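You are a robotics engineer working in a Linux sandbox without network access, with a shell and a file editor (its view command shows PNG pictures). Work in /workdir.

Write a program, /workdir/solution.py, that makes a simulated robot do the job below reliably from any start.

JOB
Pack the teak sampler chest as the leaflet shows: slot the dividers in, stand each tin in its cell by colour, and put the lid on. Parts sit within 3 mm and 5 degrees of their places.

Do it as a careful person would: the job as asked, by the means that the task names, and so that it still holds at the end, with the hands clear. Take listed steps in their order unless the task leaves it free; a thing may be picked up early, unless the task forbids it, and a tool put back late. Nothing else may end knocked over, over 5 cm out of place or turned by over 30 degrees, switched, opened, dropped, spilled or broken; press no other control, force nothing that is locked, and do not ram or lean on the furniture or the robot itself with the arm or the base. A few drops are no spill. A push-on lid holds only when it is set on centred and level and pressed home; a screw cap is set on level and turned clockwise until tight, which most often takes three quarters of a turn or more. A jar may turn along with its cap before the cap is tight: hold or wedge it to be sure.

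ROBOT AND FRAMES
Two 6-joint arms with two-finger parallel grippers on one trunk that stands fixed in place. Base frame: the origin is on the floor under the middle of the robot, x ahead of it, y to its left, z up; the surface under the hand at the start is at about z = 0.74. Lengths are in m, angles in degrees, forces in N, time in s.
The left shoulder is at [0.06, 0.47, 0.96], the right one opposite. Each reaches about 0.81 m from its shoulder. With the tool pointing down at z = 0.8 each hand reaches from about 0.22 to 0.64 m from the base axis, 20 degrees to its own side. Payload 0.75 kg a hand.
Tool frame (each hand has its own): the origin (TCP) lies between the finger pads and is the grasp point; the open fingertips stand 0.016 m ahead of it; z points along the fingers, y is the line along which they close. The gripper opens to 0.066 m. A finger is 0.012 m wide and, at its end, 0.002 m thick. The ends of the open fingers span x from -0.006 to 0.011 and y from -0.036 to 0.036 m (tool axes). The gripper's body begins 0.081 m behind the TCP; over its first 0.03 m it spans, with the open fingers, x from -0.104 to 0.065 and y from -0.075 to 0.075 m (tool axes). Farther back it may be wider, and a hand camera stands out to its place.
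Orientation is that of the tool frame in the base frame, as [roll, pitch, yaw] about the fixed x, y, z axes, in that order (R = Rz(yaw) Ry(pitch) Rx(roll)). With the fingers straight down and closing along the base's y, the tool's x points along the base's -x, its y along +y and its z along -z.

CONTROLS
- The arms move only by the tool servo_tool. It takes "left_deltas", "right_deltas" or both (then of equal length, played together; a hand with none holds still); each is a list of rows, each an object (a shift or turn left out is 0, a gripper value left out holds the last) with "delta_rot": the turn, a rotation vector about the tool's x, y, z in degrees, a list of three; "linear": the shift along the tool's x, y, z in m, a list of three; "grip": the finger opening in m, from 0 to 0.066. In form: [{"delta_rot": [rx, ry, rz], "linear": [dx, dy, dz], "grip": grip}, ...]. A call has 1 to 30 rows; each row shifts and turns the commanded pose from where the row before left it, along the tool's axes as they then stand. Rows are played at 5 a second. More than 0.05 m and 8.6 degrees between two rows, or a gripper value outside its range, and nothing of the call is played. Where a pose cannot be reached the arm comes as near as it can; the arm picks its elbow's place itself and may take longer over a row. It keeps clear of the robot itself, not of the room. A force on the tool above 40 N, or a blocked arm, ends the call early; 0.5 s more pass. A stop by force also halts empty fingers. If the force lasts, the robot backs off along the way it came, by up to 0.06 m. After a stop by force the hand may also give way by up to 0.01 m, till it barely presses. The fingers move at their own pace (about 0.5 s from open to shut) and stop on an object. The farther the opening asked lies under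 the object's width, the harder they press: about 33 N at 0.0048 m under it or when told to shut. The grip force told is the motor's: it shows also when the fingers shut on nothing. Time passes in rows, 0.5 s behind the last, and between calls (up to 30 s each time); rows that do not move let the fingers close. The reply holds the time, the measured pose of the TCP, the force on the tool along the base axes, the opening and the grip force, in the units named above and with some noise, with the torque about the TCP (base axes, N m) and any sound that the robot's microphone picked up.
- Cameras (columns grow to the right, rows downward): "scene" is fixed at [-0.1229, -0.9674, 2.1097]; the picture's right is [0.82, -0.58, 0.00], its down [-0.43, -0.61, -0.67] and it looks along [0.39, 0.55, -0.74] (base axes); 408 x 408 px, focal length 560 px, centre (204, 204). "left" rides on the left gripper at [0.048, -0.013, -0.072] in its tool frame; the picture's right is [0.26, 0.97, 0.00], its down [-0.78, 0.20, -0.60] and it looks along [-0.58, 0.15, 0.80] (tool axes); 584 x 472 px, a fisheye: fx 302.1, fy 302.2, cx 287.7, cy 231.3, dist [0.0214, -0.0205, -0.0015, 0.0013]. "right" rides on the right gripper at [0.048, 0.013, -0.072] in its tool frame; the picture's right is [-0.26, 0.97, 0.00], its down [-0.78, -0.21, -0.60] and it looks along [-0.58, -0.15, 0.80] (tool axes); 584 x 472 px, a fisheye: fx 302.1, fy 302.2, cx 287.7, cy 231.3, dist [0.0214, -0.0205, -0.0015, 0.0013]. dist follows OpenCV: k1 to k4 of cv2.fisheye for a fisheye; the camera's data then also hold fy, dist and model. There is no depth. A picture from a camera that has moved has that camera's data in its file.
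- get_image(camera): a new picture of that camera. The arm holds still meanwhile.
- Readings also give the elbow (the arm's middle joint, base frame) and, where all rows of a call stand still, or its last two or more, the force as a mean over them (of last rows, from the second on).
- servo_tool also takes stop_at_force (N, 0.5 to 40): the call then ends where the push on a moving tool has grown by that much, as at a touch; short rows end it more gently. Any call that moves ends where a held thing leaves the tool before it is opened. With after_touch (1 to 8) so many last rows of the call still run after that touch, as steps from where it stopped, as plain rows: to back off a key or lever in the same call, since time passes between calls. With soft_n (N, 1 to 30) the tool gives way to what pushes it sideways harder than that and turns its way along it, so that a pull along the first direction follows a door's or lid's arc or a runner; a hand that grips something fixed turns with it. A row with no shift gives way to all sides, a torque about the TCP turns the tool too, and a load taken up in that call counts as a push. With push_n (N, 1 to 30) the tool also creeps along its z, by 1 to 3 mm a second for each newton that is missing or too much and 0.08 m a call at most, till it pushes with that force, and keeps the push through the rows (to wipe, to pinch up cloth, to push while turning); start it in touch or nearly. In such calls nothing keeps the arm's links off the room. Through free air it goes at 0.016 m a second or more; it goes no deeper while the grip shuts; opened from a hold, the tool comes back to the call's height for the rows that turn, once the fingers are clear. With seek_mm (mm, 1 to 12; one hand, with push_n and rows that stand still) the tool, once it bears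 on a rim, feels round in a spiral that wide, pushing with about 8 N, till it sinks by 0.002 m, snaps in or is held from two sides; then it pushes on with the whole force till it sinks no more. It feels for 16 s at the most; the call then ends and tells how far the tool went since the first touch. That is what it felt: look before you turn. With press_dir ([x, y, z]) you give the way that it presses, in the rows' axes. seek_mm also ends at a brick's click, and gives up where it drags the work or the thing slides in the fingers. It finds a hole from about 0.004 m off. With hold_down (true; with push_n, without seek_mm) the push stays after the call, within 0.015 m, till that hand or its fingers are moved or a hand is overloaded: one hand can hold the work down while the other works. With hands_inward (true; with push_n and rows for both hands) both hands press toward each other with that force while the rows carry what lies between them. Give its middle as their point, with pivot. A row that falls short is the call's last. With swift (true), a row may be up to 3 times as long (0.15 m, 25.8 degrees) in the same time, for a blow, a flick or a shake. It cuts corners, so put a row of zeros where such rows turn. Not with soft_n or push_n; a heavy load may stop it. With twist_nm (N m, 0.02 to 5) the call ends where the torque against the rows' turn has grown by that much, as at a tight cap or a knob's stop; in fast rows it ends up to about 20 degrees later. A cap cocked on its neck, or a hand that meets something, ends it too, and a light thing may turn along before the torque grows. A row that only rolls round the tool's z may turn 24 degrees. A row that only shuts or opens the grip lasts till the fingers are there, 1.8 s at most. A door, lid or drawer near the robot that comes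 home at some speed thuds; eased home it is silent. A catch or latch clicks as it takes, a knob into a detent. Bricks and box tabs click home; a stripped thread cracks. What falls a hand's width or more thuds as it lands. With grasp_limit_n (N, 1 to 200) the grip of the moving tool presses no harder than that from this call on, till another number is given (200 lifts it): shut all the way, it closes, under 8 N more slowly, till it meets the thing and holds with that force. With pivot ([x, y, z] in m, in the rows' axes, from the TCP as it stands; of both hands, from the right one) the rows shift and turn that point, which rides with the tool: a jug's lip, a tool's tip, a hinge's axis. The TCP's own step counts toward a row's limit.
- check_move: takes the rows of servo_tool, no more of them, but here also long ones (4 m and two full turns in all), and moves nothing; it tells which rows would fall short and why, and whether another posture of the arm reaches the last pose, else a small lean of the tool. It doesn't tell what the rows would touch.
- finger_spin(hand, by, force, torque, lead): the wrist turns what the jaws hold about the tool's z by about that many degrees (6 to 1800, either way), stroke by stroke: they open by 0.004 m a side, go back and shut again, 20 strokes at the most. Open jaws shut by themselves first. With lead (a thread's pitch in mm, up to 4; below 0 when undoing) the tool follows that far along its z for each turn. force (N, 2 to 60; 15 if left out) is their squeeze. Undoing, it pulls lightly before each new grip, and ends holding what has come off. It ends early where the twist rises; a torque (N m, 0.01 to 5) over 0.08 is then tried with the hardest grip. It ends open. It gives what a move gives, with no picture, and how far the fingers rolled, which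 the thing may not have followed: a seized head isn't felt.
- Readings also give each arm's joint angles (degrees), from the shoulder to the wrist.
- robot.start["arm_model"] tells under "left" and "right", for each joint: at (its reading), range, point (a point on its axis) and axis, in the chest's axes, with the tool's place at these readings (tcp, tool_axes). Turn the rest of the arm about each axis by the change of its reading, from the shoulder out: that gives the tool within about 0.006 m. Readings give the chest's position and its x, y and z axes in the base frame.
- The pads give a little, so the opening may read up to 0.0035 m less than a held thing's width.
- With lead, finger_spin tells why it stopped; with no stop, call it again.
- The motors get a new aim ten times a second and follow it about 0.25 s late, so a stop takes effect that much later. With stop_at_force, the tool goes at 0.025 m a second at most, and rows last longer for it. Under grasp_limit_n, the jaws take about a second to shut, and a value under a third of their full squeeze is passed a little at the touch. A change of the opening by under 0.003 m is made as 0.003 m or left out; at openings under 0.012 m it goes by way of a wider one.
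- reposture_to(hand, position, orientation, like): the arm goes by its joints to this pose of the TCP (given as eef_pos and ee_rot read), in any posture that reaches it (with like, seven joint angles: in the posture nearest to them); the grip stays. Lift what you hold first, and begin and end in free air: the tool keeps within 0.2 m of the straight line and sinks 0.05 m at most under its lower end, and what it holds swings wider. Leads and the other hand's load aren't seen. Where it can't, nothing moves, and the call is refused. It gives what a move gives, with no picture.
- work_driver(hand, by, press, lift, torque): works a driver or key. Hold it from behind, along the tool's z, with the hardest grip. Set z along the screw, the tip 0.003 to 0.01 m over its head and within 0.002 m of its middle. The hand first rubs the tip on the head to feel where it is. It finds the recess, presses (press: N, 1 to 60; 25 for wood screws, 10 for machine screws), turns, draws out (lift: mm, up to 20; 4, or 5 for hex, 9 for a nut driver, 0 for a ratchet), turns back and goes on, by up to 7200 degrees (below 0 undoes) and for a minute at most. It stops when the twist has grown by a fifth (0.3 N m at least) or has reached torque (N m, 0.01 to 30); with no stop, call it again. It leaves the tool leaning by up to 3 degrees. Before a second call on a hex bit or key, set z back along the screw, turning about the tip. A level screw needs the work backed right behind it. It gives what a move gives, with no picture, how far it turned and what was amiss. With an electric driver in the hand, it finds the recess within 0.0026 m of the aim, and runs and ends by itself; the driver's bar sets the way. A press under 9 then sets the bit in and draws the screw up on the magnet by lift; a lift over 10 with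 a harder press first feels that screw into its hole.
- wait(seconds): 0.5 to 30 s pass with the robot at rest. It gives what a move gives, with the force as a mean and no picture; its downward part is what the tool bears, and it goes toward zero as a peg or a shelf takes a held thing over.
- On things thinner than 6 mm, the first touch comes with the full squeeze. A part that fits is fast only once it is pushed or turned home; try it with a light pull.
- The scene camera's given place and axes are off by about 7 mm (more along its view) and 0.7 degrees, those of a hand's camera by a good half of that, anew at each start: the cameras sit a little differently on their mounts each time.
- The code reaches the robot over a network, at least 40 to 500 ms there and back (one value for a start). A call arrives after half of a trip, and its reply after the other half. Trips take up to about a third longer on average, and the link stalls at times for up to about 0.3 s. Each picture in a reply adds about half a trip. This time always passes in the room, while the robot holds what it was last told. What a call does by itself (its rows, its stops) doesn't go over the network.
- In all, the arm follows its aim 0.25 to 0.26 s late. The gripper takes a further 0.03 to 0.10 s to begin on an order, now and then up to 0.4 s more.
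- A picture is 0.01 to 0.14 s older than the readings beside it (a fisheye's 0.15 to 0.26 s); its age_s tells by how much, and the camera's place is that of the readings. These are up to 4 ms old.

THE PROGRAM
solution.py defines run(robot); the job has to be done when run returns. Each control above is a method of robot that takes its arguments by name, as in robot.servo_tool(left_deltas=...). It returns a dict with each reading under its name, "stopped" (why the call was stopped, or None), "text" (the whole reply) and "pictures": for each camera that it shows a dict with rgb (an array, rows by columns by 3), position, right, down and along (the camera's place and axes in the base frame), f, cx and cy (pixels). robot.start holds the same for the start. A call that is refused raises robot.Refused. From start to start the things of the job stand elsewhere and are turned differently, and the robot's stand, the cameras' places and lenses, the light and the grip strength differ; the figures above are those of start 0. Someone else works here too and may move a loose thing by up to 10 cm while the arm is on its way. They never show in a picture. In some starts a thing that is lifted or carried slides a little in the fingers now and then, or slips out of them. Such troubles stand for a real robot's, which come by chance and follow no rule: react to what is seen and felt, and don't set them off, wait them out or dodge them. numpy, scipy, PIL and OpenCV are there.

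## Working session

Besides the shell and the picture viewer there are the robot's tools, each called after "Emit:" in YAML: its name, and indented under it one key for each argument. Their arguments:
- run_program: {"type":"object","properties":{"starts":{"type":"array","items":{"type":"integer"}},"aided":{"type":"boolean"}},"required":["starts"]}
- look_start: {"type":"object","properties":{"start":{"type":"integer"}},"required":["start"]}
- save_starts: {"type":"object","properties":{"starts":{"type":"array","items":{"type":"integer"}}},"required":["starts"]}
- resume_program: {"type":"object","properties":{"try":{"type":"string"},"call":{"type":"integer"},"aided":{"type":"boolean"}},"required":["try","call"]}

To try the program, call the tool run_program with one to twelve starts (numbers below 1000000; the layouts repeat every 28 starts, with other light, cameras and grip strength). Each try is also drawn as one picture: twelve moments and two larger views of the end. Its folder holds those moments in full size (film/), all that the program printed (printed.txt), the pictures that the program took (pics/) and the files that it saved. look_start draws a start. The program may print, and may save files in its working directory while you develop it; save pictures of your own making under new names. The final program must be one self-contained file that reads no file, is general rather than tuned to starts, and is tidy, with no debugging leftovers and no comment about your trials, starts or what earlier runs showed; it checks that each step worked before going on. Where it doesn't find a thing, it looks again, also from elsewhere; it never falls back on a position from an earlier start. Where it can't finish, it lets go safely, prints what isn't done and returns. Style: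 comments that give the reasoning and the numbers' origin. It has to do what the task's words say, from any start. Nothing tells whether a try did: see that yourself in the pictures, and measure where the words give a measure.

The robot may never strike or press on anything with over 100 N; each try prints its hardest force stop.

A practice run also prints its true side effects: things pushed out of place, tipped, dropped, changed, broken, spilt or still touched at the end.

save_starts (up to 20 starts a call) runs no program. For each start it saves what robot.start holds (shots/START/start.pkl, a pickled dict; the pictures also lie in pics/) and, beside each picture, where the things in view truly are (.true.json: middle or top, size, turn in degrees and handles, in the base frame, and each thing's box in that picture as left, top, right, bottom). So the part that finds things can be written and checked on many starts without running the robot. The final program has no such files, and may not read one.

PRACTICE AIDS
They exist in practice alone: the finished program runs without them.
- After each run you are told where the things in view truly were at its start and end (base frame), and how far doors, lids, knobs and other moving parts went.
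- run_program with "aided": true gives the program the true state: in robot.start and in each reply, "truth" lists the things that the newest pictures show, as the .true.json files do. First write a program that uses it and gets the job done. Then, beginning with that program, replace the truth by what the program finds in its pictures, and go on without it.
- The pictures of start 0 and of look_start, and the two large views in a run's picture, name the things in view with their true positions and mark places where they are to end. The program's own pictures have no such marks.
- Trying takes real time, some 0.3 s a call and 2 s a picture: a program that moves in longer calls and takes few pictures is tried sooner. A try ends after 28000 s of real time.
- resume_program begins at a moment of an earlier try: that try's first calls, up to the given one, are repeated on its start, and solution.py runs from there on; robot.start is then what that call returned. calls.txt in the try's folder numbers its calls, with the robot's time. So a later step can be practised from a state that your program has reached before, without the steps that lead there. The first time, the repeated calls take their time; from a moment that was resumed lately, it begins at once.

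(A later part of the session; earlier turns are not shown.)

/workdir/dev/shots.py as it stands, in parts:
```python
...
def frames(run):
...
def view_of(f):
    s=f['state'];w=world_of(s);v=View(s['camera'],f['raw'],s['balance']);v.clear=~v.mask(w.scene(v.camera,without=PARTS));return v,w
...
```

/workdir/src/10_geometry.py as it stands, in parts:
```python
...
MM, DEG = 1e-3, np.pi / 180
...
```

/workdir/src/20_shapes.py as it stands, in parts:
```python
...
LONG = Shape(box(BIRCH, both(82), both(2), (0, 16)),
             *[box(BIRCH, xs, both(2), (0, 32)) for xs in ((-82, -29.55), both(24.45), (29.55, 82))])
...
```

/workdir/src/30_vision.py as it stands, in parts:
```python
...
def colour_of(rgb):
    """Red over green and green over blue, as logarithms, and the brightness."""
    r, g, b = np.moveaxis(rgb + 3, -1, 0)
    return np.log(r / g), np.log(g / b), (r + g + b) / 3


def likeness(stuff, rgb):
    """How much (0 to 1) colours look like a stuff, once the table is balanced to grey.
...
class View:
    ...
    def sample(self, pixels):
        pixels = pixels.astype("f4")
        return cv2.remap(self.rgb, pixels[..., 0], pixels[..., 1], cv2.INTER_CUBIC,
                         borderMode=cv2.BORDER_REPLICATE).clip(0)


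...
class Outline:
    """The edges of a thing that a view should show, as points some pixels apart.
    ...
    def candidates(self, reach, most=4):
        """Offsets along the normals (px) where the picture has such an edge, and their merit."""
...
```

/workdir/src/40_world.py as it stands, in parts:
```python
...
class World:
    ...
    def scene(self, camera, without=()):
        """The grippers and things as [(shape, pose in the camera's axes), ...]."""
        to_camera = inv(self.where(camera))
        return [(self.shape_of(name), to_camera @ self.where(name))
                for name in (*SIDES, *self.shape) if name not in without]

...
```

```bash
cd /workdir && cat src/75_hands*
```

```text
# ---------------------------------------------------------------------------
# Taking things up, passing them on and putting them down
# ---------------------------------------------------------------------------

BENCH = (0.315, -0.005)         # the chest's place, across the table, where both arms reach every cell
MEETING = (0.43, 0, 0.97)       # where the hands meet, high enough to lie level over everything
LEANS = range(0, 41, 4)

# pose is the tool's in the thing's axes. goal is the thing's pose in the chest, the chest's
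# own in the base frame, or None for a part that goes to the other hand.
Hold = namedtuple("Hold", "pose lean opening")
Plan = namedtuple("Plan", "name arm hold goal")


def cheapest(options, surcharge):
    """The best of [(cost, option), ...]; the surcharge is slow to reckon, so only likely ones get it."""
    best, least = None, np.inf
    for cost, option in sorted(options, key=lambda entry: entry[0]):
        if cost < least and (cost := cost + surcharge(option)) < least:
            best, least = option, cost
            NOTE("plan", text=f"{option.arm.side} cost {cost:.0f} surcharge {surcharge(option):.0f} lean {option.hold.lean}")
    return best


class Hands(Eyes):
    def __init__(self, robot):
        super().__init__(robot)
        self.misses = []            # the tool's poses at which a grip came to nothing

    def usual_holds(self, name, roll=0):
        part = PARTS[name]
        return [Hold(rolled(part.shape, roll) @ hold_pose(hold, lean), lean, part.opening * MM)
                for hold, lean in product(part.holds, LEANS)]

    def fallen_holds(self, name):
        """By its foot if a part stands on its head, else across it, 8 mm past its middle or just under it."""
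        part, T = PARTS[name], self.world.where(name)
        if not lying(T):
            return self.usual_holds(name, np.pi)
        length, holds = T[:3, 2 if name in TINS else 0], []
        for along, about, lean in product(part.along, (0, np.pi), LEANS[::2]):
            tips = apply(T, part.shape.middle) + along * MM * length
            tips[2] = max(tips[2] - 8 * MM, lowest(part.shape, T) - 1.5 * MM)
            G = inv(T) @ pose(tips, pointing(np.arctan2(length[1], length[0]) + about, lean * DEG)) @ pose(-FINGERTIPS)
            holds += [Hold(flat(0, 0, 0, spin * DEG) @ G, lean, round(width_between(part.shape, inv(G)), 3) + 0.012)
                      for spin in (range(-24, 25, 8) if name in TINS else [0])]
        return holds

    def goals(self, name, hold):
        if name == "chest":
            return [flat(*BENCH, TABLE, yaw) for yaw in both(np.pi / 2)]
        facing = np.arctan2(-hold.pose[0, 1], hold.pose[1, 1])
        return [flat(*np.array(PARTS[name].seat) * MM, yaw * DEG - facing) for yaw in PARTS[name].facings]

    def aim(self, name, hold, back=0.0):
        """The tool's pose for a hold, or so far short of it.

        On a part that leans the fingers close level, which rights it.
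        """
        T = self.world.where(name)
        tool = T @ hold.pose
        if self.world.parent[name] in SIDES:
            return tool @ pose((0, 0, -back))
        roll = 0 if lying(T) else np.arctan(-tool[2, 1] / tool[2, 2])
        return raised(tool @ pose(FINGERTIPS) @ exp6([0, 0, 0, roll, 0, 0]) @ pose(-FINGERTIPS), back)

    @staticmethod
    def effort(arm, tool, rise):
        """Lean, twist and a stretched elbow cost precision; in degrees of lean, for either end of the way."""
        if not (arm.reaches(tool) and arm.reaches(raised(tool, rise))):
            return np.inf
        q = arm.joints_to(tool) / DEG
        return np.arccos(min(-tool[2, 2], 1)) / DEG / 2 + abs(q[5]) / 15 + max(0, 44 - q[2])

    def plan(self, name):
        """The arm, hold and goal that take the least effort and leave the fingers room."""
        world, giver = self.world, self.arms.get(self.world.parent[name])
        fallen = not giver and world.where(name)[2, 2] < np.cos(50 * DEG)
        base, rise = (np.eye(4), 0.03) if name == "chest" else (world.where("chest"), 0.075)
        things, options = [other for other in world.shape if other != name], []
        for arm, hold in product([self.other(giver)] if giver else self.arms.values(),
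                                 self.fallen_holds(name) if fallen else self.usual_holds(name)):
            start = self.aim(name, hold)
            first = hold.lean / 2 if giver else self.effort(arm, start, 0.08)
            if fallen:
                options.append((first, Plan(name, arm, hold, None)))
            elif first < np.inf:
                for goal in self.goals(name, hold):
                    cost = first + self.effort(arm, base @ goal @ hold.pose, rise)
                    if name == "chest":
                        # It is best turned little, and hangs less askew from a long wall.
                        cost += abs(wrap(yaw_of(goal) - yaw_of(world.where(name)))) / DEG / 8
                        cost += 6 * (abs(hold.pose[0, 3]) > 0.05)
                    options.append((cost, Plan(name, arm, hold, goal)))

        def surcharge(plan):
            """For each mm that the gripper lacks of its room at either end, and for repeating a miss."""
            points, start = bulk(plan.hold.opening), self.aim(name, plan.hold)
            gap = world.gap(apply(start, points), [giver.side] if giver else things)
            lack = max(0, (15 if giver else 8) - gap / MM)
            if not fallen:
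                lack += max(0, 3 - world.gap(apply(base @ plan.goal @ plan.hold.pose, points), things) / MM)
            return 8 * lack + 40 * sum(abs(apply(start, points) - apply(miss, points)).max() < 0.02 for miss in self.misses)

        best = cheapest(options, surcharge)
        if best is None:
            raise Defeat(f"the {name} is out of reach")
        return best

    def post(self, arm):
        """Stations the free hand where its camera sees two sides of the chest, clear of the other."""
        chest = self.world.where("chest")[:2, 3]
        for facing in -arm.outward * np.array([130, 115, 100, 85, 70]) * DEG:
            T = pose((*(chest - 0.235 * rot_z(facing)[:2, 0]), 0.85), pointing(facing + arm.outward * 3 * DEG, 12 * DEG))
            if arm.reaches(T):
                if arm.miss(T)[0] > 0.02:
                    self.travel(arm, T)
                    arm.relax()
                return

    def check(self, arm, name, around):
        """Makes sure that a thing, and if asked what lies round it, is where it was."""
        view = self.picture(arm)
        there, moved = self.survey(view) if around and name in self.on(None) else (self.see(view, [name]), False)
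        if self.world.parent[name] in SIDES:
            return
        if not there.get(name):
            self.world.lose(name)
        if moved or not there.get(name):
            raise Setback(f"the {name} or a neighbour has been moved")

    def close_on(self, plan):
        """Goes in on a thing from 80 mm off, looking at it at each stage of the way, and grips it."""
        (name, arm, hold, _), part, world = plan, PARTS[plan.name], self.world
        free = world.parent[name] not in SIDES
        way = (self.aim(name, hold, 1) - self.aim(name, hold))[:3, 3]
        top = ((apply(world.where(name), part.shape.corners) - apply(self.aim(name, hold), FINGERTIPS)) @ way).max()
        for back, tolerance in ((top + 0.014, 2 * part.leeway * MM), (0, part.leeway * MM)):
            for _ in range(4):
                self.check(arm, name, around=back > 0)
                if not arm.reaches(self.aim(name, hold)):
                    raise Setback(f"the {name} does not lie right for this hold")
                shift, turn = arm.miss(self.aim(name, hold, back))
                NOTE("phase", text=f"  hover {back / MM:.0f} {(log6(inv(arm.tool) @ self.aim(name, hold, back)) / np.repeat([MM, DEG], 3)).round(1)}")
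                if shift < tolerance and turn < tolerance / MM * DEG:
                    break
                arm.go(self.aim(name, hold, back), pace=0.012, grip=hold.opening, free=free)
                world.loosen(name, spread(0.5, 0.3) if not free else world.sliding(name, 0.5, 0.3))
            if back > 0:
                self.misses.append(self.aim(name, hold))
                arm.go(self.aim(name, hold), pace=0.012, free=free)
        held = inv(arm.tool) @ self.aim(name, hold) @ inv(hold.pose)
        width = width_between(part.shape, inv(hold.pose))
        arm.grip(0.0, grasp_limit_n=part.squeeze)
        NOTE("phase", text=f"  gripped {arm.opening / MM:.1f} of {width / MM:.1f} miss {shift / MM:.1f} {turn / DEG:.1f}")
        # The pads give by up to 3.5 mm.
        if not max(width - 3.6 * MM, 1 * MM) < arm.opening < width + 2 * MM:
            arm.grip(hold.opening)
            raise Setback(f"the fingers missed the {name}")
        self.misses.pop()
        arm.held, arm.width, arm.plan = name, arm.opening, plan
        held[1, 3] -= apply(held @ hold.pose, FINGERTIPS)[1]
        world.put(name, held, 4 * spread(*part.play), arm.side)

    def pick(self, name):
        plan = self.plan(name)
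        arm, other = plan.arm, self.other(plan.arm)
        NOTE("phase", text=f"pick {name} {arm.side} lean {plan.hold.lean} {'' if plan.goal is not None else 'fallen'}")
        if PARTS[name].watched and np.linalg.norm(self.world.where(name)[:2, 3] - other.tool[:2, 3]) > 0.3:
            self.post(other)
        else:
            self.park(other)
        self.travel(arm, self.aim(name, plan.hold, 0.08))
        self.world.nudge(name, 3, 2)
        self.close_on(plan)

    def hand_over(self, giver):
        """Turns a fallen part in mid-air so that the other hand gets the usual hold on it."""
        name, world, taker = giver.held, self.world, self.other(giver)
        self.rise(giver)
        self.park(taker)
        plan, given = self.plan(name), inv(world.value[name])

        def strain(T):
            """A hand that points upward hangs down among the things."""
            return max(max(arm.strain(T @ G), 1.1 + 4 * ((T @ G)[2, 2] - 0.15)) for arm, G in
                       ((giver, given), (taker, plan.hold.pose)))

        T = min((pose(MEETING, axes) @ pose(-PARTS[name].shape.middle)
                 for axes in Rotation.random(6000, random_state=0).as_matrix()), key=strain)
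        NOTE("phase", text=f"hand over {name} strain {strain(T):.2f} {(giver.joints_to(T @ given) / DEG).round()} {(taker.joints_to(T @ plan.hold.pose) / DEG).round()}")
        giver.go(T @ given, pace=0.025, free=False)
        giver.relax()
        taker.go(self.aim(name, plan.hold, 0.08), grip=plan.hold.opening, free=False)
        world.loosen(name, spread(4, (8, 3, 3)))
        self.close_on(plan)
        giver.held = None
        giver.grip(giver.plan.hold.opening)
        giver.go(giver.tool @ pose((0, 0, -0.07)), pace=0.015, free=False)
        self.park(giver)
        world.loosen(name, spread(1, 1.5))

    def let_go(self, arm, opening):
        arm.held = None
        arm.grip(opening)
        arm.go(raised(arm.tool, 0.055), pace=0.012, free=False)

    def put_down(self, arm):
        """Sets what a hand holds on the strip of table beside the bench, to be taken afresh."""
        name, shape = arm.held, PARTS[arm.held].shape
        T = pose(axes=pointing(-arm.outward * np.pi / 2, arm.plan.hold.lean * DEG))
        held = T @ self.world.value[name]
        T[:3, 3] = (BENCH[0], 0.23 * arm.outward, TABLE) - np.r_[apply(held, shape.middle)[:2], lowest(shape, held)]
        NOTE("phase", text=f"put down {name}")
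        self.travel(arm, raised(T, 0.015))
        with suppress(Setback):
            arm.go(T, pace=0.005, free=False)
        self.world.lose(name)
        self.let_go(arm, arm.plan.hold.opening)
```

```bash
cd /workdir && cat src/80_job*; ls dev; cat dev/build.sh dev/rec.py dev/x_fall.py
```

```text
# ---------------------------------------------------------------------------
# The job
# ---------------------------------------------------------------------------

class Job(Hands):
    def __init__(self, robot):
        super().__init__(robot)
        self.unchecked = None       # the plan of what was last let go, until it has been looked at

    def chest_on_bench(self):
        chest = self.world.where("chest")
        return np.linalg.norm(chest[:2, 3] - BENCH) < 0.02 and abs(wrap(yaw_of(chest) - np.pi / 2, np.pi)) < 8 * DEG

    def fetch_chest(self, plan):
        """Moves the chest, held by a wall and just clear of the table, to the bench."""
        world, (_, arm, _, goal) = self.world, plan
        G = inv(world.value["chest"])
        start = raised(arm.tool, TABLE + 0.025 - world.where("chest")[2, 3])
        arm.go(start, pace=0.01, free=False)
        # Its corners would sweep the trays if it were turned before it is out from between them.
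        arm.go(pose((min(0, 0.37 - world.where("chest")[0, 3]), 0, 0)) @ start, pace=0.02, free=False)
        arm.go(raised(goal @ G, 0.025), pace=0.02, free=False)
        arm.go(raised(goal @ G, 0.002), pace=0.008, free=False)
        T = world.where("chest")
        world.put("chest", flat(*T[:2, 3], TABLE, yaw_of(T)), spread((8, 8, 0.2), (0.1, 0.1, 5)))
        self.unchecked = plan
        self.let_go(arm, 0.04)

    def read_plate(self):
        """The leaflet's rows are told from the brass plate at the front; either hand may see that side."""
        for arm in self.arms["right"], self.arms["left"]:
            if "chest" in self.unsure:
                self.park(self.other(arm))
                self.post(arm)
                self.see(self.picture(arm), ["chest"])
        if "chest" in self.unsure:
            self.world.lose("chest")
            raise Setback("the chest's front does not show")

    def watch(self, arm, name, both_eyes):
        """Measures the held part and the chest anew."""
        there = self.see(self.picture(arm), [name] if name == "lid" else ["chest", name])
        if both_eyes:
            second = self.see(self.picture(self.other(arm)), ["chest", name])
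            there = {thing: there.get(thing) or second.get(thing) for thing in ("chest", name)}
        if not there.get("chest"):
            self.world.lose("chest")
            raise Setback("the chest has been moved")
        if not there.get(name):
            raise Setback(f"the {name} does not show in the hand")

    def off_seat(self, name):
        return self.world.between("chest", name)[0][:3, 3] - np.array(PARTS[name].seat) * MM

    def height_of(self, name):
        """How high the highest corner of a part's foot stands over its seat."""
        slope = self.world.between("chest", name)[0][2, :2]
        return self.off_seat(name)[2] + PARTS[name].shape.corners.max(0)[:2] @ abs(slope)

    def seated(self, name):
        """Within 2.2 of the 3 mm allowed. A lid that is not down over the lip stands 8 mm high."""
        if name not in self.on("chest"):
            return False
        return self.height_of(name) < 4 * MM if name == "lid" else np.linalg.norm(self.off_seat(name)) < 2.2 * MM

    def tool_for(self, name, goal, above):
        return self.world.where("chest") @ raised(goal, above) @ inv(self.world.value[name])

    def dip(self, plan, level, tight, beyond):
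        """Lines a part up just over a level and takes it down through that by the shoulder alone.

        The other joints stick and slip by some 0.7 mm at each move; left
        alone they hold, and the shoulder's arc is known beforehand.
        """
        (name, arm, _, goal), part, world = plan, PARTS[plan.name], self.world
        reach = part.shape.corners.max(0)[1::-1] * part.watched
        for step in range(10):
            q = arm.joints_to(self.tool_for(name, goal, level))
            q[1] -= 0.55 * DEG
            if abs(q[1] - arm.joints[1]) < 0.15 * DEG:
                q[1] = arm.joints[1]
            arm.follow([q])
            self.watch(arm, name, part.watched and step == 0)
            target, true = world.where("chest") @ raised(goal, level), arm.joints + world.joint_error(arm.side)
            now, then = [log6(inv(target) @ tool_pose(arm.side, true + [0, d, 0, 0, 0, 0]) @ world.value[name])
                         for d in (0, DEG)]
            degrees = now[2] / (now[2] - then[2])
            entry = now + degrees * (then - now)
            miss = abs(entry[:2]) + reach * abs(entry[5])
            NOTE("phase", text=f"  hover {now[2] / MM:.1f} entry {(entry[:2] / MM).round(2)} {(entry[3:] / DEG).round(2)} miss {(miss / MM).round(2)}")
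            if (miss < np.array(tight) * MM * (1 + 0.1 * step)).all():
                break
        arm.follow([arm.joints + [0, (degrees + beyond) * DEG * t, 0, 0, 0, 0] for t in (0.33, 0.67, 1)], free=False)
        self.feel(arm, name)
        NOTE("phase", text=f"  dipped to {level / MM:.1f}: {self.height_of(name) / MM:.1f} {(self.off_seat(name) / MM).round(1)}")

    def feel(self, arm, name):
        """Looks again after a move in which the part or the chest may have given way."""
        self.world.loosen(name, spread(*PARTS[name].play))
        self.world.nudge("chest", 0.7, 0.4)
        self.watch(arm, name, PARTS[name].watched)

    def bring(self, plan):
        """Carries a held part over its seat."""
        (name, arm, _, goal), part, world = plan, PARTS[plan.name], self.world
        self.rise(arm)
        if "chest" not in world.shape:
            self.search("chest")
        (self.post if part.watched else self.park)(self.other(arm))
        world.loosen(name, 4 * spread(*part.play))
        self.see(self.picture(arm), [name])
        NOTE("phase", text=f"carry {name}")
        if not arm.reaches(self.tool_for(name, goal, 0)):
            raise Setback(f"the {name} cannot be put in as it is held")
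        self.travel(arm, self.tool_for(name, goal, OVER_ALL - TABLE - part.seat[2] * MM))
        world.loosen(name, 2 * spread(*part.play))
        world.nudge("chest", 2, 1)
        self.watch(arm, name, part.watched)

    def watch_lid(self, arm):
        """Once the lid hides the rim, the chest's outline tells no more than that it is still there."""
        self.world.loosen("lid", spread(0.3, 0.5))
        self.see(self.picture(arm), ["lid"])
        view = self.picture(self.other(arm))
        chest = self.world.sight(view, "chest", spread(1, 0.5))
        if not (self.see(view, ["lid"]).get("lid") and chest and chest.share > FOUND - 0.1):
            raise Setback("the lid or the chest is not where it should be")

    def set_on(self, plan):
        """Hooks one corner of the lid over the lip and draws it against that, which squares it up.

        There is 0.7 mm of play round the lip. Tilted by 3 and 2 degrees, the corner hangs
        6 mm lower than its neighbours; shifted by up to 9 mm, the lid clears the tins.
        """
        name, arm, _, goal = plan
        x, y = -np.sign(apply(inv(self.world.where("chest") @ goal), SHOULDER[arm.side])[:2])

        def askew(outward, above, tilt):
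            change = np.r_[np.array([x * outward, y * outward, above]) * MM, np.array([-3 * y, 2 * x, 0]) * tilt * DEG]
            return self.tool_for(name, goal @ exp6(change), 0)

        for above, tolerance in ((48, 4 * MM), (18, 1.5 * MM)):
            for _ in range(4):
                off = log6(inv(arm.tool) @ askew(3, above, 1))
                NOTE("phase", text=f"  hover {above} {(off / np.repeat([MM, DEG], 3)).round(1)}")
                if max(*abs(off[:2]), abs(off[2]) / 3, 0.1 * abs(off[5])) < tolerance:
                    break
                arm.go(askew(3, above, 1), pace=0.008)
                if above == 48:
                    self.watch(arm, name, True)
                else:
                    self.watch_lid(arm)
        for stage in ((3, 8.5, 1), (-5, 8, 1), (-4, 0, 0), (0, -3, 0)):
            arm.go(askew(*stage), pace=0.003, free=False)
        self.watch_lid(arm)
        NOTE("phase", text=f"  down {self.height_of(name) / MM:.1f} {(self.off_seat(name) / MM).round(1)}")
        if self.height_of(name) > 5 * MM:
            raise Setback("the lid has caught on the lip")
        arm.press(10)
        self.watch_lid(arm)
        NOTE("phase", text=f"  pressed {self.height_of(name) / MM:.1f} {(self.off_seat(name) / MM).round(1)}")

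    def push_home(self, plan):
        """Takes a part that has entered down to the floor; tells whether it got there."""
        name, arm, _, goal = plan
        if name in TINS:
            # A tin has 3.5 mm of play each way, so its cell does not centre it.
            for _ in range(3):
                arm.go(self.tool_for(name, goal, 0.006), pace=0.006, free=False)
                self.dip(plan, 0, (0.8, 0.8), 0.25)
                if np.linalg.norm(self.off_seat(name)[:2]) < 1.3 * MM:
                    break
        else:
            arm.go(self.tool_for(name, goal, -0.003), pace=0.005, free=False)
            self.feel(arm, name)
            NOTE("phase", text=f"  pushed {self.height_of(name) / MM:.1f} {(self.off_seat(name) / MM).round(1)}")
            if 1.2 * MM < self.height_of(name) < 6 * MM:
                arm.press(8)
                self.feel(arm, name)
                NOTE("phase", text=f"  pressed {self.height_of(name) / MM:.1f} {(self.off_seat(name) / MM).round(1)}")
        return self.height_of(name) < 2 * MM

    def slot_in(self, plan):
        """Lowers a divider or a tin, and lines it up anew just over any level at which it catches."""
        (name, arm, _, goal), part = plan, PARTS[plan.name]
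        level = RIM - part.seat[2] * MM
        arm.go(self.tool_for(name, goal, level + 0.012), pace=0.008)
        for _ in range(6):
            self.dip(plan, level, part.tight, 0.6)
            if self.height_of(name) < level - 1 * MM:
                if self.push_home(plan):
                    return
                level = self.height_of(name)
            arm.go(raised(arm.tool, 0.005), free=False)
        raise Setback(f"the {name} does not go in")

    def place(self, plan):
        (name, arm, hold, goal), world = plan, self.world
        entered = name != "lid" and "chest" in world.shape and np.linalg.norm(self.off_seat(name)) < 6 * MM
        if not (entered and self.push_home(plan)):
            self.bring(plan)
            (self.set_on if name == "lid" else self.slot_in)(plan)
        doubt = spread((1.5, 1.5, 0.4), 0.2) if name in TINS else spread(1.5, 1)
        world.put(name, pose(self.off_seat(name) * (1, 1, 0)) @ goal, doubt, "chest")
        self.unchecked = plan
        self.let_go(arm, min(hold.opening, round(arm.width, 3) + 0.017))

    def inspect(self):
        """Looks at what was last let go: at the lid from the side, else down into the chest.

        The fingers may have shifted a neighbouring tin, so all of them are measured anew.
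        """
        (name, arm, *_), world = self.unchecked, self.world
        if name == "lid" and name in world.shape:
            there = self.see(self.picture(self.other(arm)), [name])
        else:
            view = self.look_at(world.where("chest")[:2, 3], 0.22, arm) or self.look_at(world.where("chest")[:2, 3], 0.22)
            world.nudge("chest", 3, 2)
            for tin in set(self.on("chest")) & set(TINS):
                world.nudge(tin, 0.5, 0)
            there = self.see(view, ["chest", *self.on("chest")]) if view else {}
            if not there.get("chest"):
                world.lose("chest")
                raise Setback("the chest has been moved")
        NOTE("phase", text=f"  final {[n for n in there if not there[n]]} " + " ".join(f"{n[:3]}{(self.off_seat(n) / MM).round(1)}" for n in self.on("chest") if n == name or np.linalg.norm(self.off_seat(n)) > 1.6 * MM))
        self.unchecked = None
        if not there.get(name):
            world.lose(name)

    def left_to_do(self):
        return [name for name in PARTS if name != "chest" and not self.seated(name)]

    def step(self, setbacks):
        """Does the next thing that the state of the work calls for."""
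        arm = next((arm for arm in self.arms.values() if arm.held), None)
        if arm and setbacks[arm.held] >= 3:
            setbacks[arm.held] = 0
            self.unchecked = arm.plan
            self.put_down(arm)
        elif arm and arm.plan.goal is None:
            self.hand_over(arm)
        elif arm:
            (self.fetch_chest if arm.held == "chest" else self.place)(arm.plan)
        elif "chest" not in self.world.shape:
            self.search("chest")
        elif self.unchecked:
            self.inspect()
        elif not self.on("chest") and not self.chest_on_bench():
            self.pick("chest")
        elif "chest" in self.unsure:
            self.read_plate()
        else:
            name = self.left_to_do()[0]
            (self.pick if name in self.world.shape else self.search)(name)

    def pack(self):
        """A part takes three steps if all goes well; a hold that fails three times is given up for a new one."""
        steps, setbacks = Counter(), Counter()
        while self.left_to_do() or self.unchecked:
            name = (self.left_to_do() or ["lid"])[0]
            steps[name] += 1
            if steps[name] > 36:
                raise Defeat(f"the {name} could not be put in")
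            try:
                self.step(setbacks)
            except Setback as setback:
                NOTE("phase", text=f"SETBACK {setback}")
                setbacks.update(arm.held for arm in self.arms.values() if arm.held)

    def withdraw(self):
        """Leaves both hands empty and clear of the work."""
        for arm in sorted(self.arms.values(), key=lambda arm: bool(arm.held)):
            with suppress(Setback, Defeat, self.robot.Refused):
                if arm.held:
                    self.put_down(arm)
                self.park(arm)


def run(robot):
    job = Job(robot)
    try:
        job.begin()
        job.pack()
        print("The chest is packed and closed.")
    except (Setback, Defeat, robot.Refused) as trouble:
        print(f"Stopped, as {trouble}. Not in place: {', '.join(job.left_to_do())}.")
    job.withdraw()
build.sh
cal1.py
cal2.py
chest1.py
chest2.py
chest3.py
col.py
col2.py
col3.py
col4.py
collect.py
crop.py
drift.py
drops.py
err1.py
errs.py
fallen.py
fing0.py
fing1.py
fing2.py
fric1.py
fric2.py
fric3.py
fric4.py
geo.py
held.py
judge.py
kin.py
lagdata.py
leaf.py
lib.py
lib0.py
lidchest.py
lidfit.py
lidtrace.py
logs.py
ortho.py
param_shapes.py
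parts1.py
rec.py
sheet.py
shots.py
spots.py
spots_l.py
spotshow.py
story.py
sub.py
tile.py
tinerr.py
tinfit.py
tinfit2.py
tinsheet.py
trace.py
v1.py
x_creep.py
x_drop.py
x_fall.py
x_fric.py
x_fric2.py
x_lid.py
z.py
zoom.py
#!/bin/bash
# build.sh [extra files...] : development build with the recorder
cd /workdir; cat src/*.py "$@" dev/rec.py > solution.py; python3 -m py_compile solution.py && wc -l solution.py


# ---- development recorder (not part of the final program) ----
import pickle as _pk, traceback as _tb, copy as _cp
LIMIT=1100
class _Rec:
    def __init__(s,robot):
        s._r=robot; s.start=robot.start; s.Refused=robot.Refused; s.log=[('start',{},s._strip(robot.start))]; s.calls=0
    def _strip(s,r):
        r=dict(r)
        if 'pictures' in r: r['pictures']={c:{k:(v if k!='rgb' else cv2.imencode('.png',v)[1]) for k,v in p.items()} for c,p in r['pictures'].items()}
        return r
    def note(s,name,**kw):
        if name=='state':
            e=kw.pop('eyes');w=e.world;v=kw.pop('view')
            kw=dict(camera=v.camera,balance=e.balance[v.camera[0]],value=dict(w.value),parent=dict(w.parent),joints=dict(w.joints),opening=dict(w.opening),known=list(w.shape),
                    slot=dict(w.slot),covariance=w.covariance.astype('f4'),where={n:w.where(n) for n in [*w.shape,*SIDES]})
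        if kw.get('sighting') is not None: kw['sighting']=kw['sighting']._asdict()
        s.log.append(('note',dict(kw,name=name,call=s.calls),None))
    def __getattr__(s,n):
        f=getattr(s._r,n)
        def g(**kw):
            if s.calls>LIMIT: raise RuntimeError('call limit')
            r=f(**kw); s.calls+=1; s.log.append((n,kw,s._strip(r))); return r
        return g
_run=run
def run(robot):
    global NOTE
    rec=_Rec(robot); NOTE=rec.note
    try: _run(rec)
    except Exception: NOTE('phase',text=_tb.format_exc()); print(_tb.format_exc()[-400:])
    finally: _pk.dump(rec.log,open('log.pkl','wb'))


SCRIPT = {"long divider": "side", "first short divider": "straight", "second short divider": "side"}
ONLY = list(SCRIPT)
_place, _left = Job.place, Job.left_to_do
Job.left_to_do = lambda job: [n for n in _left(job) if not ONLY or n in ONLY]


def place(job, plan):
    name, arm = plan.name, plan.arm
    how = SCRIPT.pop(name, None)
    rng = np.random.default_rng(int(abs(arm.tool[0, 3]) * 1e5))
    if how is None:
        return _place(job, plan)
    job.rise(arm)
    if how == "head":
        job.usual_holds = lambda n, roll=0: Job.usual_holds(job, n, np.pi)
        job.effort = lambda *a: 0
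        try:
            job.hand_over(arm)
        finally:
            del job.usual_holds, job.effort
        job.put_down(job.other(arm))
    else:
        for _ in range(200):
            turn = [0, rng.choice([-1, 1]) * rng.uniform(55, 70), rng.normal(0, 10)] if name in TINS else [rng.choice([-1, 1]) * rng.uniform(10, 40), 0, rng.normal(0, 4)]
            if how == "straight":
                turn = rng.normal(0, 1.5, 3)
            T = raised(arm.tool, 0.0) @ exp6(np.r_[0, 0, 0, np.array(turn) * DEG])
            if arm.reaches(T):
                break
        else:
            T = arm.tool
        arm.go(T, free=False)
        arm.held = None
        arm.grip(WIDE)
        job.world.lose(name)
        arm.go(job.home(arm), free=False)
    NOTE("phase", text=f"DROPPED {name} 0")


Job.place = place
```

```bash
cd /workdir && cat dev/shots.py dev/story.py dev/judge.py dev/z.py dev/sub.py; ls runs | tail -30; ls runs/019_start3 | head; du -sh runs
```

```text
# shots.py RUN "[calls]" cols scale : the pictures of these calls with the world's outlines drawn in
import sys;sys.path.insert(0,'/workdir/dev')
from lib import *
def world_of(s):
    w=World();w.value,w.parent,w.joints,w.opening,w.slot=dict(s['value']),dict(s['parent']),dict(s['joints']),dict(s['opening']),dict(s['slot'])
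    c=s['covariance'].astype(float);c=(c+c.T)/2;e,U=np.linalg.eigh(c);w.covariance=(U*e.clip(0))@U.T;w.shape={n:PARTS[n].shape for n in s['known']};return w
def frames(run):
    log=pickle.load(open(f'/workdir/runs/{run}/log.pkl','rb'));out={};c=0;prev=None
    for n,kw,r in log[1:]:
        if n!='note':
            c+=1
            if n=='get_image':
                p=dict(r['pictures'][kw['camera']]);p['rgb']=cv2.imdecode(p['rgb'],1);cur=out[c]=dict(raw=p,h=kw['camera'],truth={t['name']:t for t in r.get('truth',[])},see=[],prev=prev,call=c)
        elif kw['name']=='state': cur['state']=prev=kw
        elif kw['name']=='see': cur['see'].append(kw)
    return out
def view_of(f):
    s=f['state'];w=world_of(s);v=View(s['camera'],f['raw'],s['balance']);v.clear=~v.mask(w.scene(v.camera,without=PARTS));return v,w
if __name__=='__main__':
    F=frames(sys.argv[1]);calls=[c for c in eval(sys.argv[2]) if c in F];ims=[];labs=[]
    sc=int(sys.argv[5]) if len(sys.argv)>5 else 1
    for c in calls:
        f=F[c]
        if 'state' not in f: ims.append(f['raw']['rgb'][::-1,::-1,::-1].copy());labs.append(f'{c}');continue
        v,w=view_of(f);items=[]
        for n in w.shape:
            o=Outline(v,w.shape[n],w.between(v.camera,n)[0],w.scene(v.camera,[n]),5)
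            if len(o.points)>3:
                off,mer=o.candidates(2,3);sup=(mer*np.exp(-.5*(off/.8)**2)).max(1);items.append((o.pixels,np.where(sup[:,None]>.2,[[0,255,0]],[[0,0,255]])))
        crop=None
        if len(sys.argv)>6: crop=eval(sys.argv[6])
        ims.append(draw(v,items,sc,crop));labs.append(f"{c} {f['h']} "+' '.join(f"{s['thing'][:5]}:{s['sighting']['share']:.2f}" if s['sighting'] else s['thing'][:5]+':-' for s in f['see']))
    tile(ims,'/workdir/out/t.png',int(sys.argv[3]),float(sys.argv[4]),flip=False,labels=labs)
import sys,pickle,glob,re,numpy as np
np.set_printoptions(suppress=True,linewidth=200,precision=2)
# story.py RUNGLOB [flags: s=see, p=spot, m=move, h=hover lines] [from call] [to call]
flags=sys.argv[2] if len(sys.argv)>2 else '';lo=int(sys.argv[3]) if len(sys.argv)>3 else 0;hi=int(sys.argv[4]) if len(sys.argv)>4 else 1e9
for d in sorted(glob.glob(f'/workdir/runs/{sys.argv[1]}')):
    print('==',d.split('/')[-1]);t=0
    for n,kw,r in pickle.load(open(d+'/log.pkl','rb')):
        if r and 'time' in r: t=r['time']
        if r and lo<=0:
            for k in r:
                if 'sound' in k or 'microphone' in k or 'heard' in k: print('   SOUND',t,k,r[k])
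        if n!='note' or not lo<=kw['call']<=hi: continue
        c=kw['call'];k=kw['name'];s=kw.get('sighting')
        if k=='phase' and ('h' in flags or not kw['text'].startswith('  hover')): print(c,kw['text'])
        if k=='stopped': print(c,'STOPPED',[l for l in kw['text'].split('\n') if not re.match(r'(left|right)_|chest |time',l)])
        if k=='plan' and 'l' in flags: print(c,'    plan',kw['text'])
        if k=='front': print(c,'front',round(kw['red'],2),round(kw['b'],2),kw['side'])
        if k=='see' and ('s' in flags or s and s['share']<.4 and 'w' in flags): print(c,'    see',kw['thing'],s and (round(float(s['share']),2),int(s['points'])))
        if k=='spot' and 'p' in flags: print(c,'    spot',kw['thing'],np.array(kw['at']),s and (round(float(s['share']),2),int(s['points'])))
        if k=='move' and 'm' in flags: print(c,'    move',kw['side'][0],kw['rows'],'way',np.degrees(kw['way']),'miss',np.degrees(kw['miss']))
# judge.py RUNGLOB : true offsets of the parts from their seats when last seen (aided runs only)
import sys,glob,pickle,numpy as np
SEAT={'ginger tin':(-54,27),'smoked tin':(0,27),'rosella tin':(54,27),'oolong tin':(-54,-27),'jasmine tin':(0,-27),'pandan tin':(54,-27),'long divider':(0,0),'teak lid':(0,0)}
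for d in sorted(glob.glob(f'/workdir/runs/{sys.argv[1]}')):
    out={};calls=pics=0
    for n,kw,r in pickle.load(open(d+'/log.pkl','rb')):
        if n=='note': continue
        calls+=1;pics+=n=='get_image'
        T=r.get('truth',[]);c=[t for t in T if t['name']=='teak chest']
        if not c: continue
        c=c[0];a=np.radians(c['yaw']);R=np.array([[np.cos(a),np.sin(a)],[-np.sin(a),np.cos(a)]])
        for t in T:
            p=R@(np.array(t['centre'][:2])-c['centre'][:2])*1000;nm=t['name']
            if nm=='short divider':
                if abs(p).max()<60: out['short'+'-+'[int(p[0]>0)]]=(p-[27*np.sign(p[0]),0],t['centre'][2])
            elif nm in SEAT: out[nm[:4]]=(p-SEAT[nm],t['centre'][2])
    print(d.split('/')[-1],calls,pics,' '.join(f"{k}({v[0][0]:.0f},{v[0][1]:.0f},{v[1]*1000:.0f})" for k,v in out.items()))
from shots import *
F=frames('019_start3');ims=[];labs=[]
for c,ctr in ((125,(330,170)),(103,(330,170)),(95,(240,90)),(117,(240,90))):
    f=F[c];v,w=view_of(f)
    s=[k for k in f['see'] if k['thing']=='long divider'][0]
    T=s['before'] if c in(95,) else s['sighting']['pose']
    o=Outline(v,LONG,T,w.scene(v.camera,['long divider']),3);off,mer=o.candidates(2,3);sup=(mer*np.exp(-.5*(off/.8)**2)).max(1)
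    ims.append(draw(v,[(o.pixels,np.where(sup[:,None]>.2,[[0,255,0]],[[0,0,255]]))],4,(o.pixels.mean(0),720,760)));labs.append(str(c))
    t=f['truth'];a=np.radians(t['teak chest']['yaw']);print(c,t['long divider']['centre'],t['teak chest']['centre'],show(w.between('chest','long divider')[0]))
tile(ims,'/workdir/out/t.png',4,0.68,flip=False,labels=labs)
import glob
def sub(key,a,b,n=1):
    f=glob.glob(f'/workdir/src/{key}*')[0];s=open(f).read();assert s.count(a)>=1,(f,a)
    assert n==0 or s.count(a)==1,('many',a)
    open(f,'w').write(s.replace(a,b))
012_start9
013_start0
013_start9
014_start0
014_start7
015_start1
015_start10
015_start11
015_start12
015_start14
015_start15
015_start2
015_start3
015_start4
015_start5
015_start6
015_start8
016_start10
017_start16
017_start17
017_start18
017_start19
017_start21
017_start22
018_start0
018_start2
019_start1
019_start16
019_start19
019_start3
calls.txt
film
film.png
log.pkl
pics
printed.txt
solution.py
3.9G	runs
```

```bash
cd /workdir && cat dev/lib.py dev/fallen.py dev/lidchest.py; python3 dev/story.py '019_start3' '' 90 130
```

```text
import sys,os,glob,time,pickle
os.environ.setdefault('OPENBLAS_NUM_THREADS','1')
sys.path.insert(0,'/workdir/dev')
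for _f in sorted(glob.glob('/workdir/src/*.py')): exec(compile(open(_f).read(),_f,'exec'))
from logs import load
from tile import tile
from scipy.optimize import least_squares
np.set_printoptions(suppress=True,linewidth=200,precision=2)
def show(v):
    if np.ndim(v)==2: v=log6(v)
    return f"{(v[:3]*1000).round(1)} {np.degrees(v[3:]).round(2)}"
def read_tool(r,h): return pose(r[h+'_eef_pos'],Rotation.from_euler('xyz',r[h+'_ee_rot'],degrees=True).as_matrix())
def NOTE(*a,**k): pass
def table_mode(rgbs):
    H=0
    for rgb in rgbs:
        a,b,l=colour_of(cv2.GaussianBlur(rgb.astype('f4'),(0,0),1.0));m=(l>80)&(a+b>.15)
        H=H+np.histogram2d(a[m],b[m],bins=40,range=[[-.1,.3],[.05,.45]])[0]
    i,j=np.unravel_index(cv2.GaussianBlur(H,(0,0),1.5).argmax(),H.shape);return -.095+i*.01,.055+j*.01
def views(run):
    P,log=load(run);W={h:table_mode([p['raw']['rgb'] for p in P if p['h']==h][:3]) for h in {p['h'] for p in P}}
    for p in P: p['W']=W[p['h']]
    return P
def V(p): return View(p['h'],p['raw'],p['W'])
def true_pose(t): return flat(t['centre'][0],t['centre'][1],t['centre'][2]-t['size'][2]/2,t['yaw']*DEG)
def draw(view,items,sc=2,crop=None):
    """items: (pixels, colours)"""
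    im=cv2.resize((255*(view.rgb[...,::-1].clip(0,255)*np.array([.85,1,1.1])/255.).clip(0,1)**.75).astype('u1'),None,fx=sc,fy=sc,interpolation=cv2.INTER_CUBIC)
    for px,cols in items:
        for u,c in zip(px,np.broadcast_to(cols,(len(px),3))):
            x,y=np.round((u+.5)*sc-.5).astype(int);cv2.rectangle(im,(x,y),(x+(sc>1),y+(sc>1)),tuple(int(k) for k in c),-1)
    if crop is not None:
        (cx,cy),w,h=crop;im=np.pad(im,((h,h),(w,w),(0,0)));x=int(np.clip(cx,0,583)*sc)+w//2;y=int(np.clip(cy,0,471)*sc)+h//2;im=im[y:y+h,x:x+w]
    return np.ascontiguousarray(im[::-1,::-1] if view.camera!='scene' else im)
def last_item():
    o,miss,merit,sup=fit.last;return o.pixels,np.where(sup[:,None]>.2,[[0,255,0]],[[0,0,255]])
import inspect
from scipy.spatial import cKDTree
def defaults(f): return {k:v.default for k,v in inspect.signature(f).parameters.items() if v.default is not inspect._empty}
def point_shift(a,b):
    """how each edge point of shape a moves (across its edge) in shape b"""
    ua=a.along/np.linalg.norm(a.along,axis=1,keepdims=True);ub=b.along/np.linalg.norm(b.along,axis=1,keepdims=True)
    key=lambda s,u:np.c_[s.points,(u[:,:,None]*u[:,None]).reshape(-1,9)*.02,s.owner*1.,s.faces.sum(1)*.005]
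    j=cKDTree(key(b,ub)).query(key(a,ua))[1];d=b.points[j]-a.points
    return d-ub[j]*(d*ub[j]).sum(1,keepdims=True)
def dim_rows(view,T,o,shifts,reach,scale):
    off,mer=o.candidates(reach,3);k=(mer*np.exp(-.5*(off/reach*1.5)**2)).argmax(1);r=np.arange(len(k));off,mer=off[r,k],mer[r,k]
    w=np.sqrt(ramp(mer,.05,.4)/(1+(off/scale)**2))
    J=np.stack([((view.project(apply(T,o.points+s[o.index]))-o.pixels)*o.normals).sum(1) for s in shifts],1) if len(shifts) else np.zeros((len(w),0))
    return off,w,J
def joint_jac(h,q):
    T=tool_pose(h,q);return np.stack([log6(inv(T)@tool_pose(h,q+1e-5*e))/1e-5 for e in np.eye(6)],1)
def mounts(P):
    """tool in camera, per hand"""
    M={}
    for h in ('left','right'):
        p=next(p for p in P if p['h']==h and p['tag']=='fingers');v=V(p);M0=inv(v.told)@read_tool(p['last'],h)
        S=np.diag([2.5*MM,2.5*MM,6*MM]+[.25*DEG]*3)**2;C=carry(M0)
        r=fit(v,gripper_shape(round(p['last'][h+'_grip_width'],4)),M0,C@S@C.T,[]);M[h]=M0@exp6(r[0]);M[h+'0']=M0
    return M
def fit_dims(make,G,keys,obs,sched=((2,.6),(2,.5),(1.5,.4),(1.5,.35)),prior={}):
    """obs: list of dict(v,T,others,[cov]); poses are eliminated view by view"""
    G=dict(G);G0=dict(G);n=len(keys);bias=np.zeros(2)
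    for reach,scale in sched:
        s0=make(**G);sh=[point_shift(s0,make(**dict(G,**{k:G[k]+.01})))/.01*.01 for k in keys];H=np.zeros((n+2,n+2));b=np.zeros(n+2);keep=[];stats=[]
        for d in obs:
            o=Outline(d['v'],s0,d['T'],d['others'],3)
            if len(o.points)<10: keep.append(None);continue
            off,w,J=dim_rows(d['v'],d['T'],o,sh,reach,scale);J=np.c_[J/.01,o.outer==NOTHING,o.inner==GROOVE];off=off-J[:,-2:]@bias
            A=o.jacobian*w[:,None];B=J*w[:,None];y=off*w;N=np.linalg.inv(A.T@A+np.eye(6)*1+(np.linalg.inv(d['prior'])*.1 if 'prior' in d else 0));K=N@A.T
            H+=B.T@B-B.T@A@K@B;b+=B.T@y-B.T@A@K@y;keep.append((K@y,K@B));stats.append((o,off,w,d))
        pw=np.array([prior.get(k,1.) for k in keys]+[1,1])**2
        x=np.linalg.solve(H+np.diag(pw),b+pw*np.r_[[G0[k]-G[k] for k in keys],-bias]);bias+=x[-2:]
        for k,dx in zip(keys,x):G[k]=round(float(G[k]+dx),2)
        for d,kp in zip(obs,keep):
            if kp: d['T']=d['T']@exp6(kp[0]-kp[1]@x)
        print(G,'bias',bias,np.median(abs(np.concatenate([s[1][s[2]>.2] for s in stats]))).round(3))
    return G,stats
def V(p): return View((p['h'],'camera') if p['h']!='scene' else 'scene',p['raw'],p['W'])
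def feed(w,p):
    for h in SIDES: w.arm_read(h,joints_for(h,read_tool(p['last'],h)),p['last'][h+'_grip_width'])
def calibrated(P):
    w=World();feed(w,P[1])
    for h in SIDES:
        p=next(p for p in P if p['h']==h and p['tag']=='fingers');feed(w,p);v=V(p)
        w.put(v.camera,inv(read_tool(p['last'],h))@v.told,spread([3,3,6],.25),h);r=w.sight(v,h,0);w.absorb(v.camera,h,*r[:3])
    w.shape['chest']=chest_shape();first=True
    for p in P:
        if p['tag']=='chest':
            if first: w.put('chest',true_pose(p['truth']['teak chest']),spread([.4,.4,.1],[.05,.05,.4]));first=False
            feed(w,p);v=V(p);r=w.sight(v,'chest');w.absorb(v.camera,'chest',*r[:3])
    return w
TIN={'ginger tin':YELLOW,'smoked tin':BLACK,'rosella tin':RED,'oolong tin':BLUE,'jasmine tin':WHITE,'pandan tin':GREEN}
def torque(h,q):
    F=joint_frames(h,q);ms=[(1,(F[1][:3,3]+F[2][:3,3])/2,.8),(2,(F[2][:3,3]+F[3][:3,3])/2,.6),(5,F[4][:3,3]+F[5][:3,2]*.08+F[5][:3,0]*0.0,.8)]
    out=np.zeros(6)
    for j in (1,2,4):
        for k,p,m in ms:
            if k>=j: out[j]+=np.cross(p-F[j][:3,3],[0,0,-9.8*m])@F[j][:3,1]
    return out
# fallen.py RUNGLOB regex : offline test of the finder on dropped parts
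import sys;sys.path.insert(0,'/workdir/dev')
from drops import *
import lib,re
LOG=[]
def note(n,**k): LOG.append((n,k))
lib.NOTE=note
def eyes_of(w):
    e=Eyes.__new__(Eyes);e.world=w;e.unsure=set();return e
ims=[];labs=[]
for run,name,fs,t in drops(sys.argv[1]):
    if not re.search(sys.argv[2],name) or t is None: continue
    print(run,name,'true',t['centre'],'tilt',t['tilt'],'yaw',t['yaw'])
    for f in fs[:int(sys.argv[3]) if len(sys.argv)>3 else 2]:
        v,w=view_of(f);e=eyes_of(w);LOG.clear();t0=time.time()
        ok=e.spot(v,name)
        sp=sorted([(round(float(k['sighting'].share),2),round(float(k['at'][0]),2),k['askew']) for n,k in LOG if n=='spot' and k['sighting']],key=lambda a:-a[0])[:4]
        if ok:
            T=w.where(name);c=apply(T,PARTS[name].shape.middle)
            print('   ',f['call'],'err',((c-t['centre'])*1000).round(0),'tilt',np.degrees(np.arccos(T[2,2].clip(-1,1))).round(0),[k['contrasts'] for n,k in LOG if n=='top'],sp,f'{time.time()-t0:.1f}s')
        else: print('   ',f['call'],'NOT FOUND',sp)
        if len(sys.argv)>4:
            items=[]
            if ok: o=Outline(v,w.shape[name],w.between(v.camera,name)[0],w.scene(v.camera,[name]),3);items=[(o.pixels,[[0,255,0]])]
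            u=v.project(apply(inv(w.where(v.camera)),t['centre'])).astype(int).clip((100,90),(484,382))
            ims.append(draw(v,items,2,(u,440,400)));labs.append(f"{run[9:]} {name[:5]} {f['call']}")
if ims: tile(ims,'/workdir/out/t.png',5,0.75,flip=False,labels=labs)
import sys;sys.path.insert(0,'/workdir/dev')
from shots import *
rows=[]
for d in sorted(glob.glob('/workdir/runs/01[3-9]*')):
    run=d.split('/')[-1];F=frames(run);n=0
    for c,f in F.items():
        if 'state' not in f or c>60: continue
        v,w=view_of(f)
        cam=w.where(v.camera)
        if cam[2,3]<0.97 or any(p in SIDES for k,p in w.parent.items() if k in PARTS): continue
        n+=1
        if n>4: break
        for k in ('lid','chest'): w.shape.pop(k,None)
        e=Eyes.__new__(Eyes);e.world=w;e.unsure=set()
        for name in ('lid','chest'):
            for score,T,doubt,level in e.guesses(v,name,False):
                s=fit(v,PARTS[name].shape,inv(cam)@T,doubt,w.scene(v.camera))
                if not s or s.share<.4: continue
                X=cam@s.pose;t=[k for k,t in f['truth'].items() if k in('teak lid','teak chest') and np.linalg.norm(X[:2,3]-t['centre'][:2])<.06]
                top=[(x,y,62) for x in range(-6,7,3) for y in range(-6,7,3)]
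                col=e.patch(v,s.pose,(0,0,1),top)
                rows.append((name,t[0][5:] if t else '-',round(float(s.share),2),round(float(s.least),2),None if col is None else round(float(likeness(BRASS,col).mean()),2),run,c))
pickle.dump(rows,open('/tmp/lc.pkl','wb'))
for key in sorted({r[:2] for r in rows}):
    R=[r for r in rows if r[:2]==key];print(key,len(R))
    print('   ',' '.join(f"{r[2]}/{r[3]}/{r[4]}".replace('0.','.') for r in sorted(R,key=lambda r:r[3])[::max(1,len(R)//30)]))
    k=[r[4] for r in R if r[4] is not None];print('    least',np.percentile([r[3] for r in R],[0,5,50,95,100]),'knob',np.percentile(k,[0,5,50,95,100]) if k else None,len(R)-len(k))
== 019_start3
93   dipped to 35.0: 31.3 [ 0.7  0.1 30.6]
95     wider long divider 0.49 0.82 [-1.9  1.5 11.2 -0.8 -0.7 -0. ]
96     wider long divider 0.07 0.65 [ -3.1  -0.4 -12.4   0.2  -0.8  -0.3]
96   pushed -0.4 [ 4.9 -0.3 -2.8]
103   final [] lon[ 4.1 -0.1  0.3]
103 pick long divider right lean 0 
115   gripped 3.2 of 4.0 miss 1.2 0.2
118   pushed -0.5 [-0.3  0.6 -0.5]
125   final ['long divider'] lon[-0.3  0.6  0. ]
125 search long divider
127     spotted long divider [ 0.316 -0.003  0.75 ] False 6 0.83
127     spotted red tin [ 0.59  -0.238  0.743] True 0 0.80
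127     spotted green tin [ 0.51  -0.239  0.743] True 0 0.91
```

```bash
cd /workdir/dev && cat > z2.py <<'E'
from shots import *
F=frames('019_start3')
for c in (125,103,95):
    f=F[c];v,w=view_of(f)
    s=[k for k in f['see'] if k['thing']=='long divider'][0]
    T=s['before'] if c in(95,) else s['sighting']['pose']
    o=Outline(v,LONG,T,w.scene(v.camera,['long divider']),3);off,mer=o.candidates(2,3);sup=(mer*np.exp(-.5*(off/.8)**2)).max(1)
    ins=v.sample((o.pixels-2*o.normals)[None])[0];out=v.sample((o.pixels+2*o.normals)[None])[0]
    print(c)
    key=np.c_[o.inner,o.outer,(o.points[:,2]/MM).round(-1),np.sign(o.points[:,1])]
    for k in np.unique(key,axis=0):
        m=(key==k).all(1)
        if m.sum()>4:
            a,b,l=colour_of(np.median(ins[m],0));a2,b2,l2=colour_of(np.median(out[m],0))
            print('  ',k,m.sum(),'sup %.2f'%sup[m].mean(),'in',np.median(ins[m],0).round(),'red %.2f b %.2f'%(a-.55*b,b),'like %.2f'%likeness(BIRCH,ins[m]).mean(),'out',np.median(out[m],0).round(),'red %.2f b %.2f'%(a2-.55*b2,b2),'like %.2f'%likeness(BIRCH,out[m]).mean())
E
python3 z2.py; python3 shots.py 019_start3 "[125,103,95,117]" 2 1.0
```

```text
125
   [4. 2. 0. 1.] 66 sup 0.90 in [107.  96.  83.] red 0.03 b 0.14 like 0.83 out [79. 62. 51.] red 0.14 b 0.19 like 0.08
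   [ 4.  2. 30. -1.] 73 sup 0.36 in [181. 173. 157.] red -0.01 b 0.10 like 0.78 out [47. 32. 18.] red 0.07 b 0.50 like 0.59
   [ 4.  4. 20.  1.] 8 sup 0.13 in [111.  94.  74.] red 0.03 b 0.23 like 0.97 out [118. 106.  93.] red 0.04 b 0.12 like 0.91
   [ 4.  4. 30.  1.] 71 sup 0.49 in [180. 170. 154.] red -0.00 b 0.10 like 0.84 out [115. 101.  83.] red 0.02 b 0.19 like 0.98
103
   [4. 2. 0. 1.] 64 sup 0.96 in [110. 100.  88.] red 0.02 b 0.13 like 0.88 out [80. 63. 51.] red 0.12 b 0.20 like 0.09
   [ 4.  2. 30. -1.] 74 sup 0.27 in [182. 174. 161.] red -0.00 b 0.08 like 0.75 out [48. 34. 20.] red 0.06 b 0.47 like 0.63
   [ 4.  4. 20.  1.] 8 sup 0.02 in [117. 101.  80.] red 0.02 b 0.22 like 0.95 out [116. 104.  91.] red 0.04 b 0.13 like 0.89
   [ 4.  4. 30.  1.] 67 sup 0.46 in [180. 171. 153.] red -0.01 b 0.11 like 0.83 out [116. 101.  84.] red 0.03 b 0.19 like 0.97
95
   [ 4.  2. 20. -1.] 6 sup 0.80 in [69. 60. 49.] red 0.03 b 0.19 like 0.88 out [11.  5.  2.] red 0.23 b 0.55 like 0.32
   [ 4.  2. 30. -1.] 47 sup 0.33 in [170. 163. 151.] red 0.00 b 0.07 like 0.79 out [23. 12.  1.] red -0.23 b 1.36 like 0.28
   [ 4.  4. 20.  1.] 8 sup 0.23 in [131. 117. 101.] red 0.03 b 0.14 like 0.94 out [133. 121. 107.] red 0.03 b 0.12 like 0.84
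   [ 4.  4. 30.  1.] 48 sup 0.44 in [159. 148. 133.] red 0.01 b 0.11 like 0.88 out [121. 105.  86.] red 0.03 b 0.20 like 0.91
```

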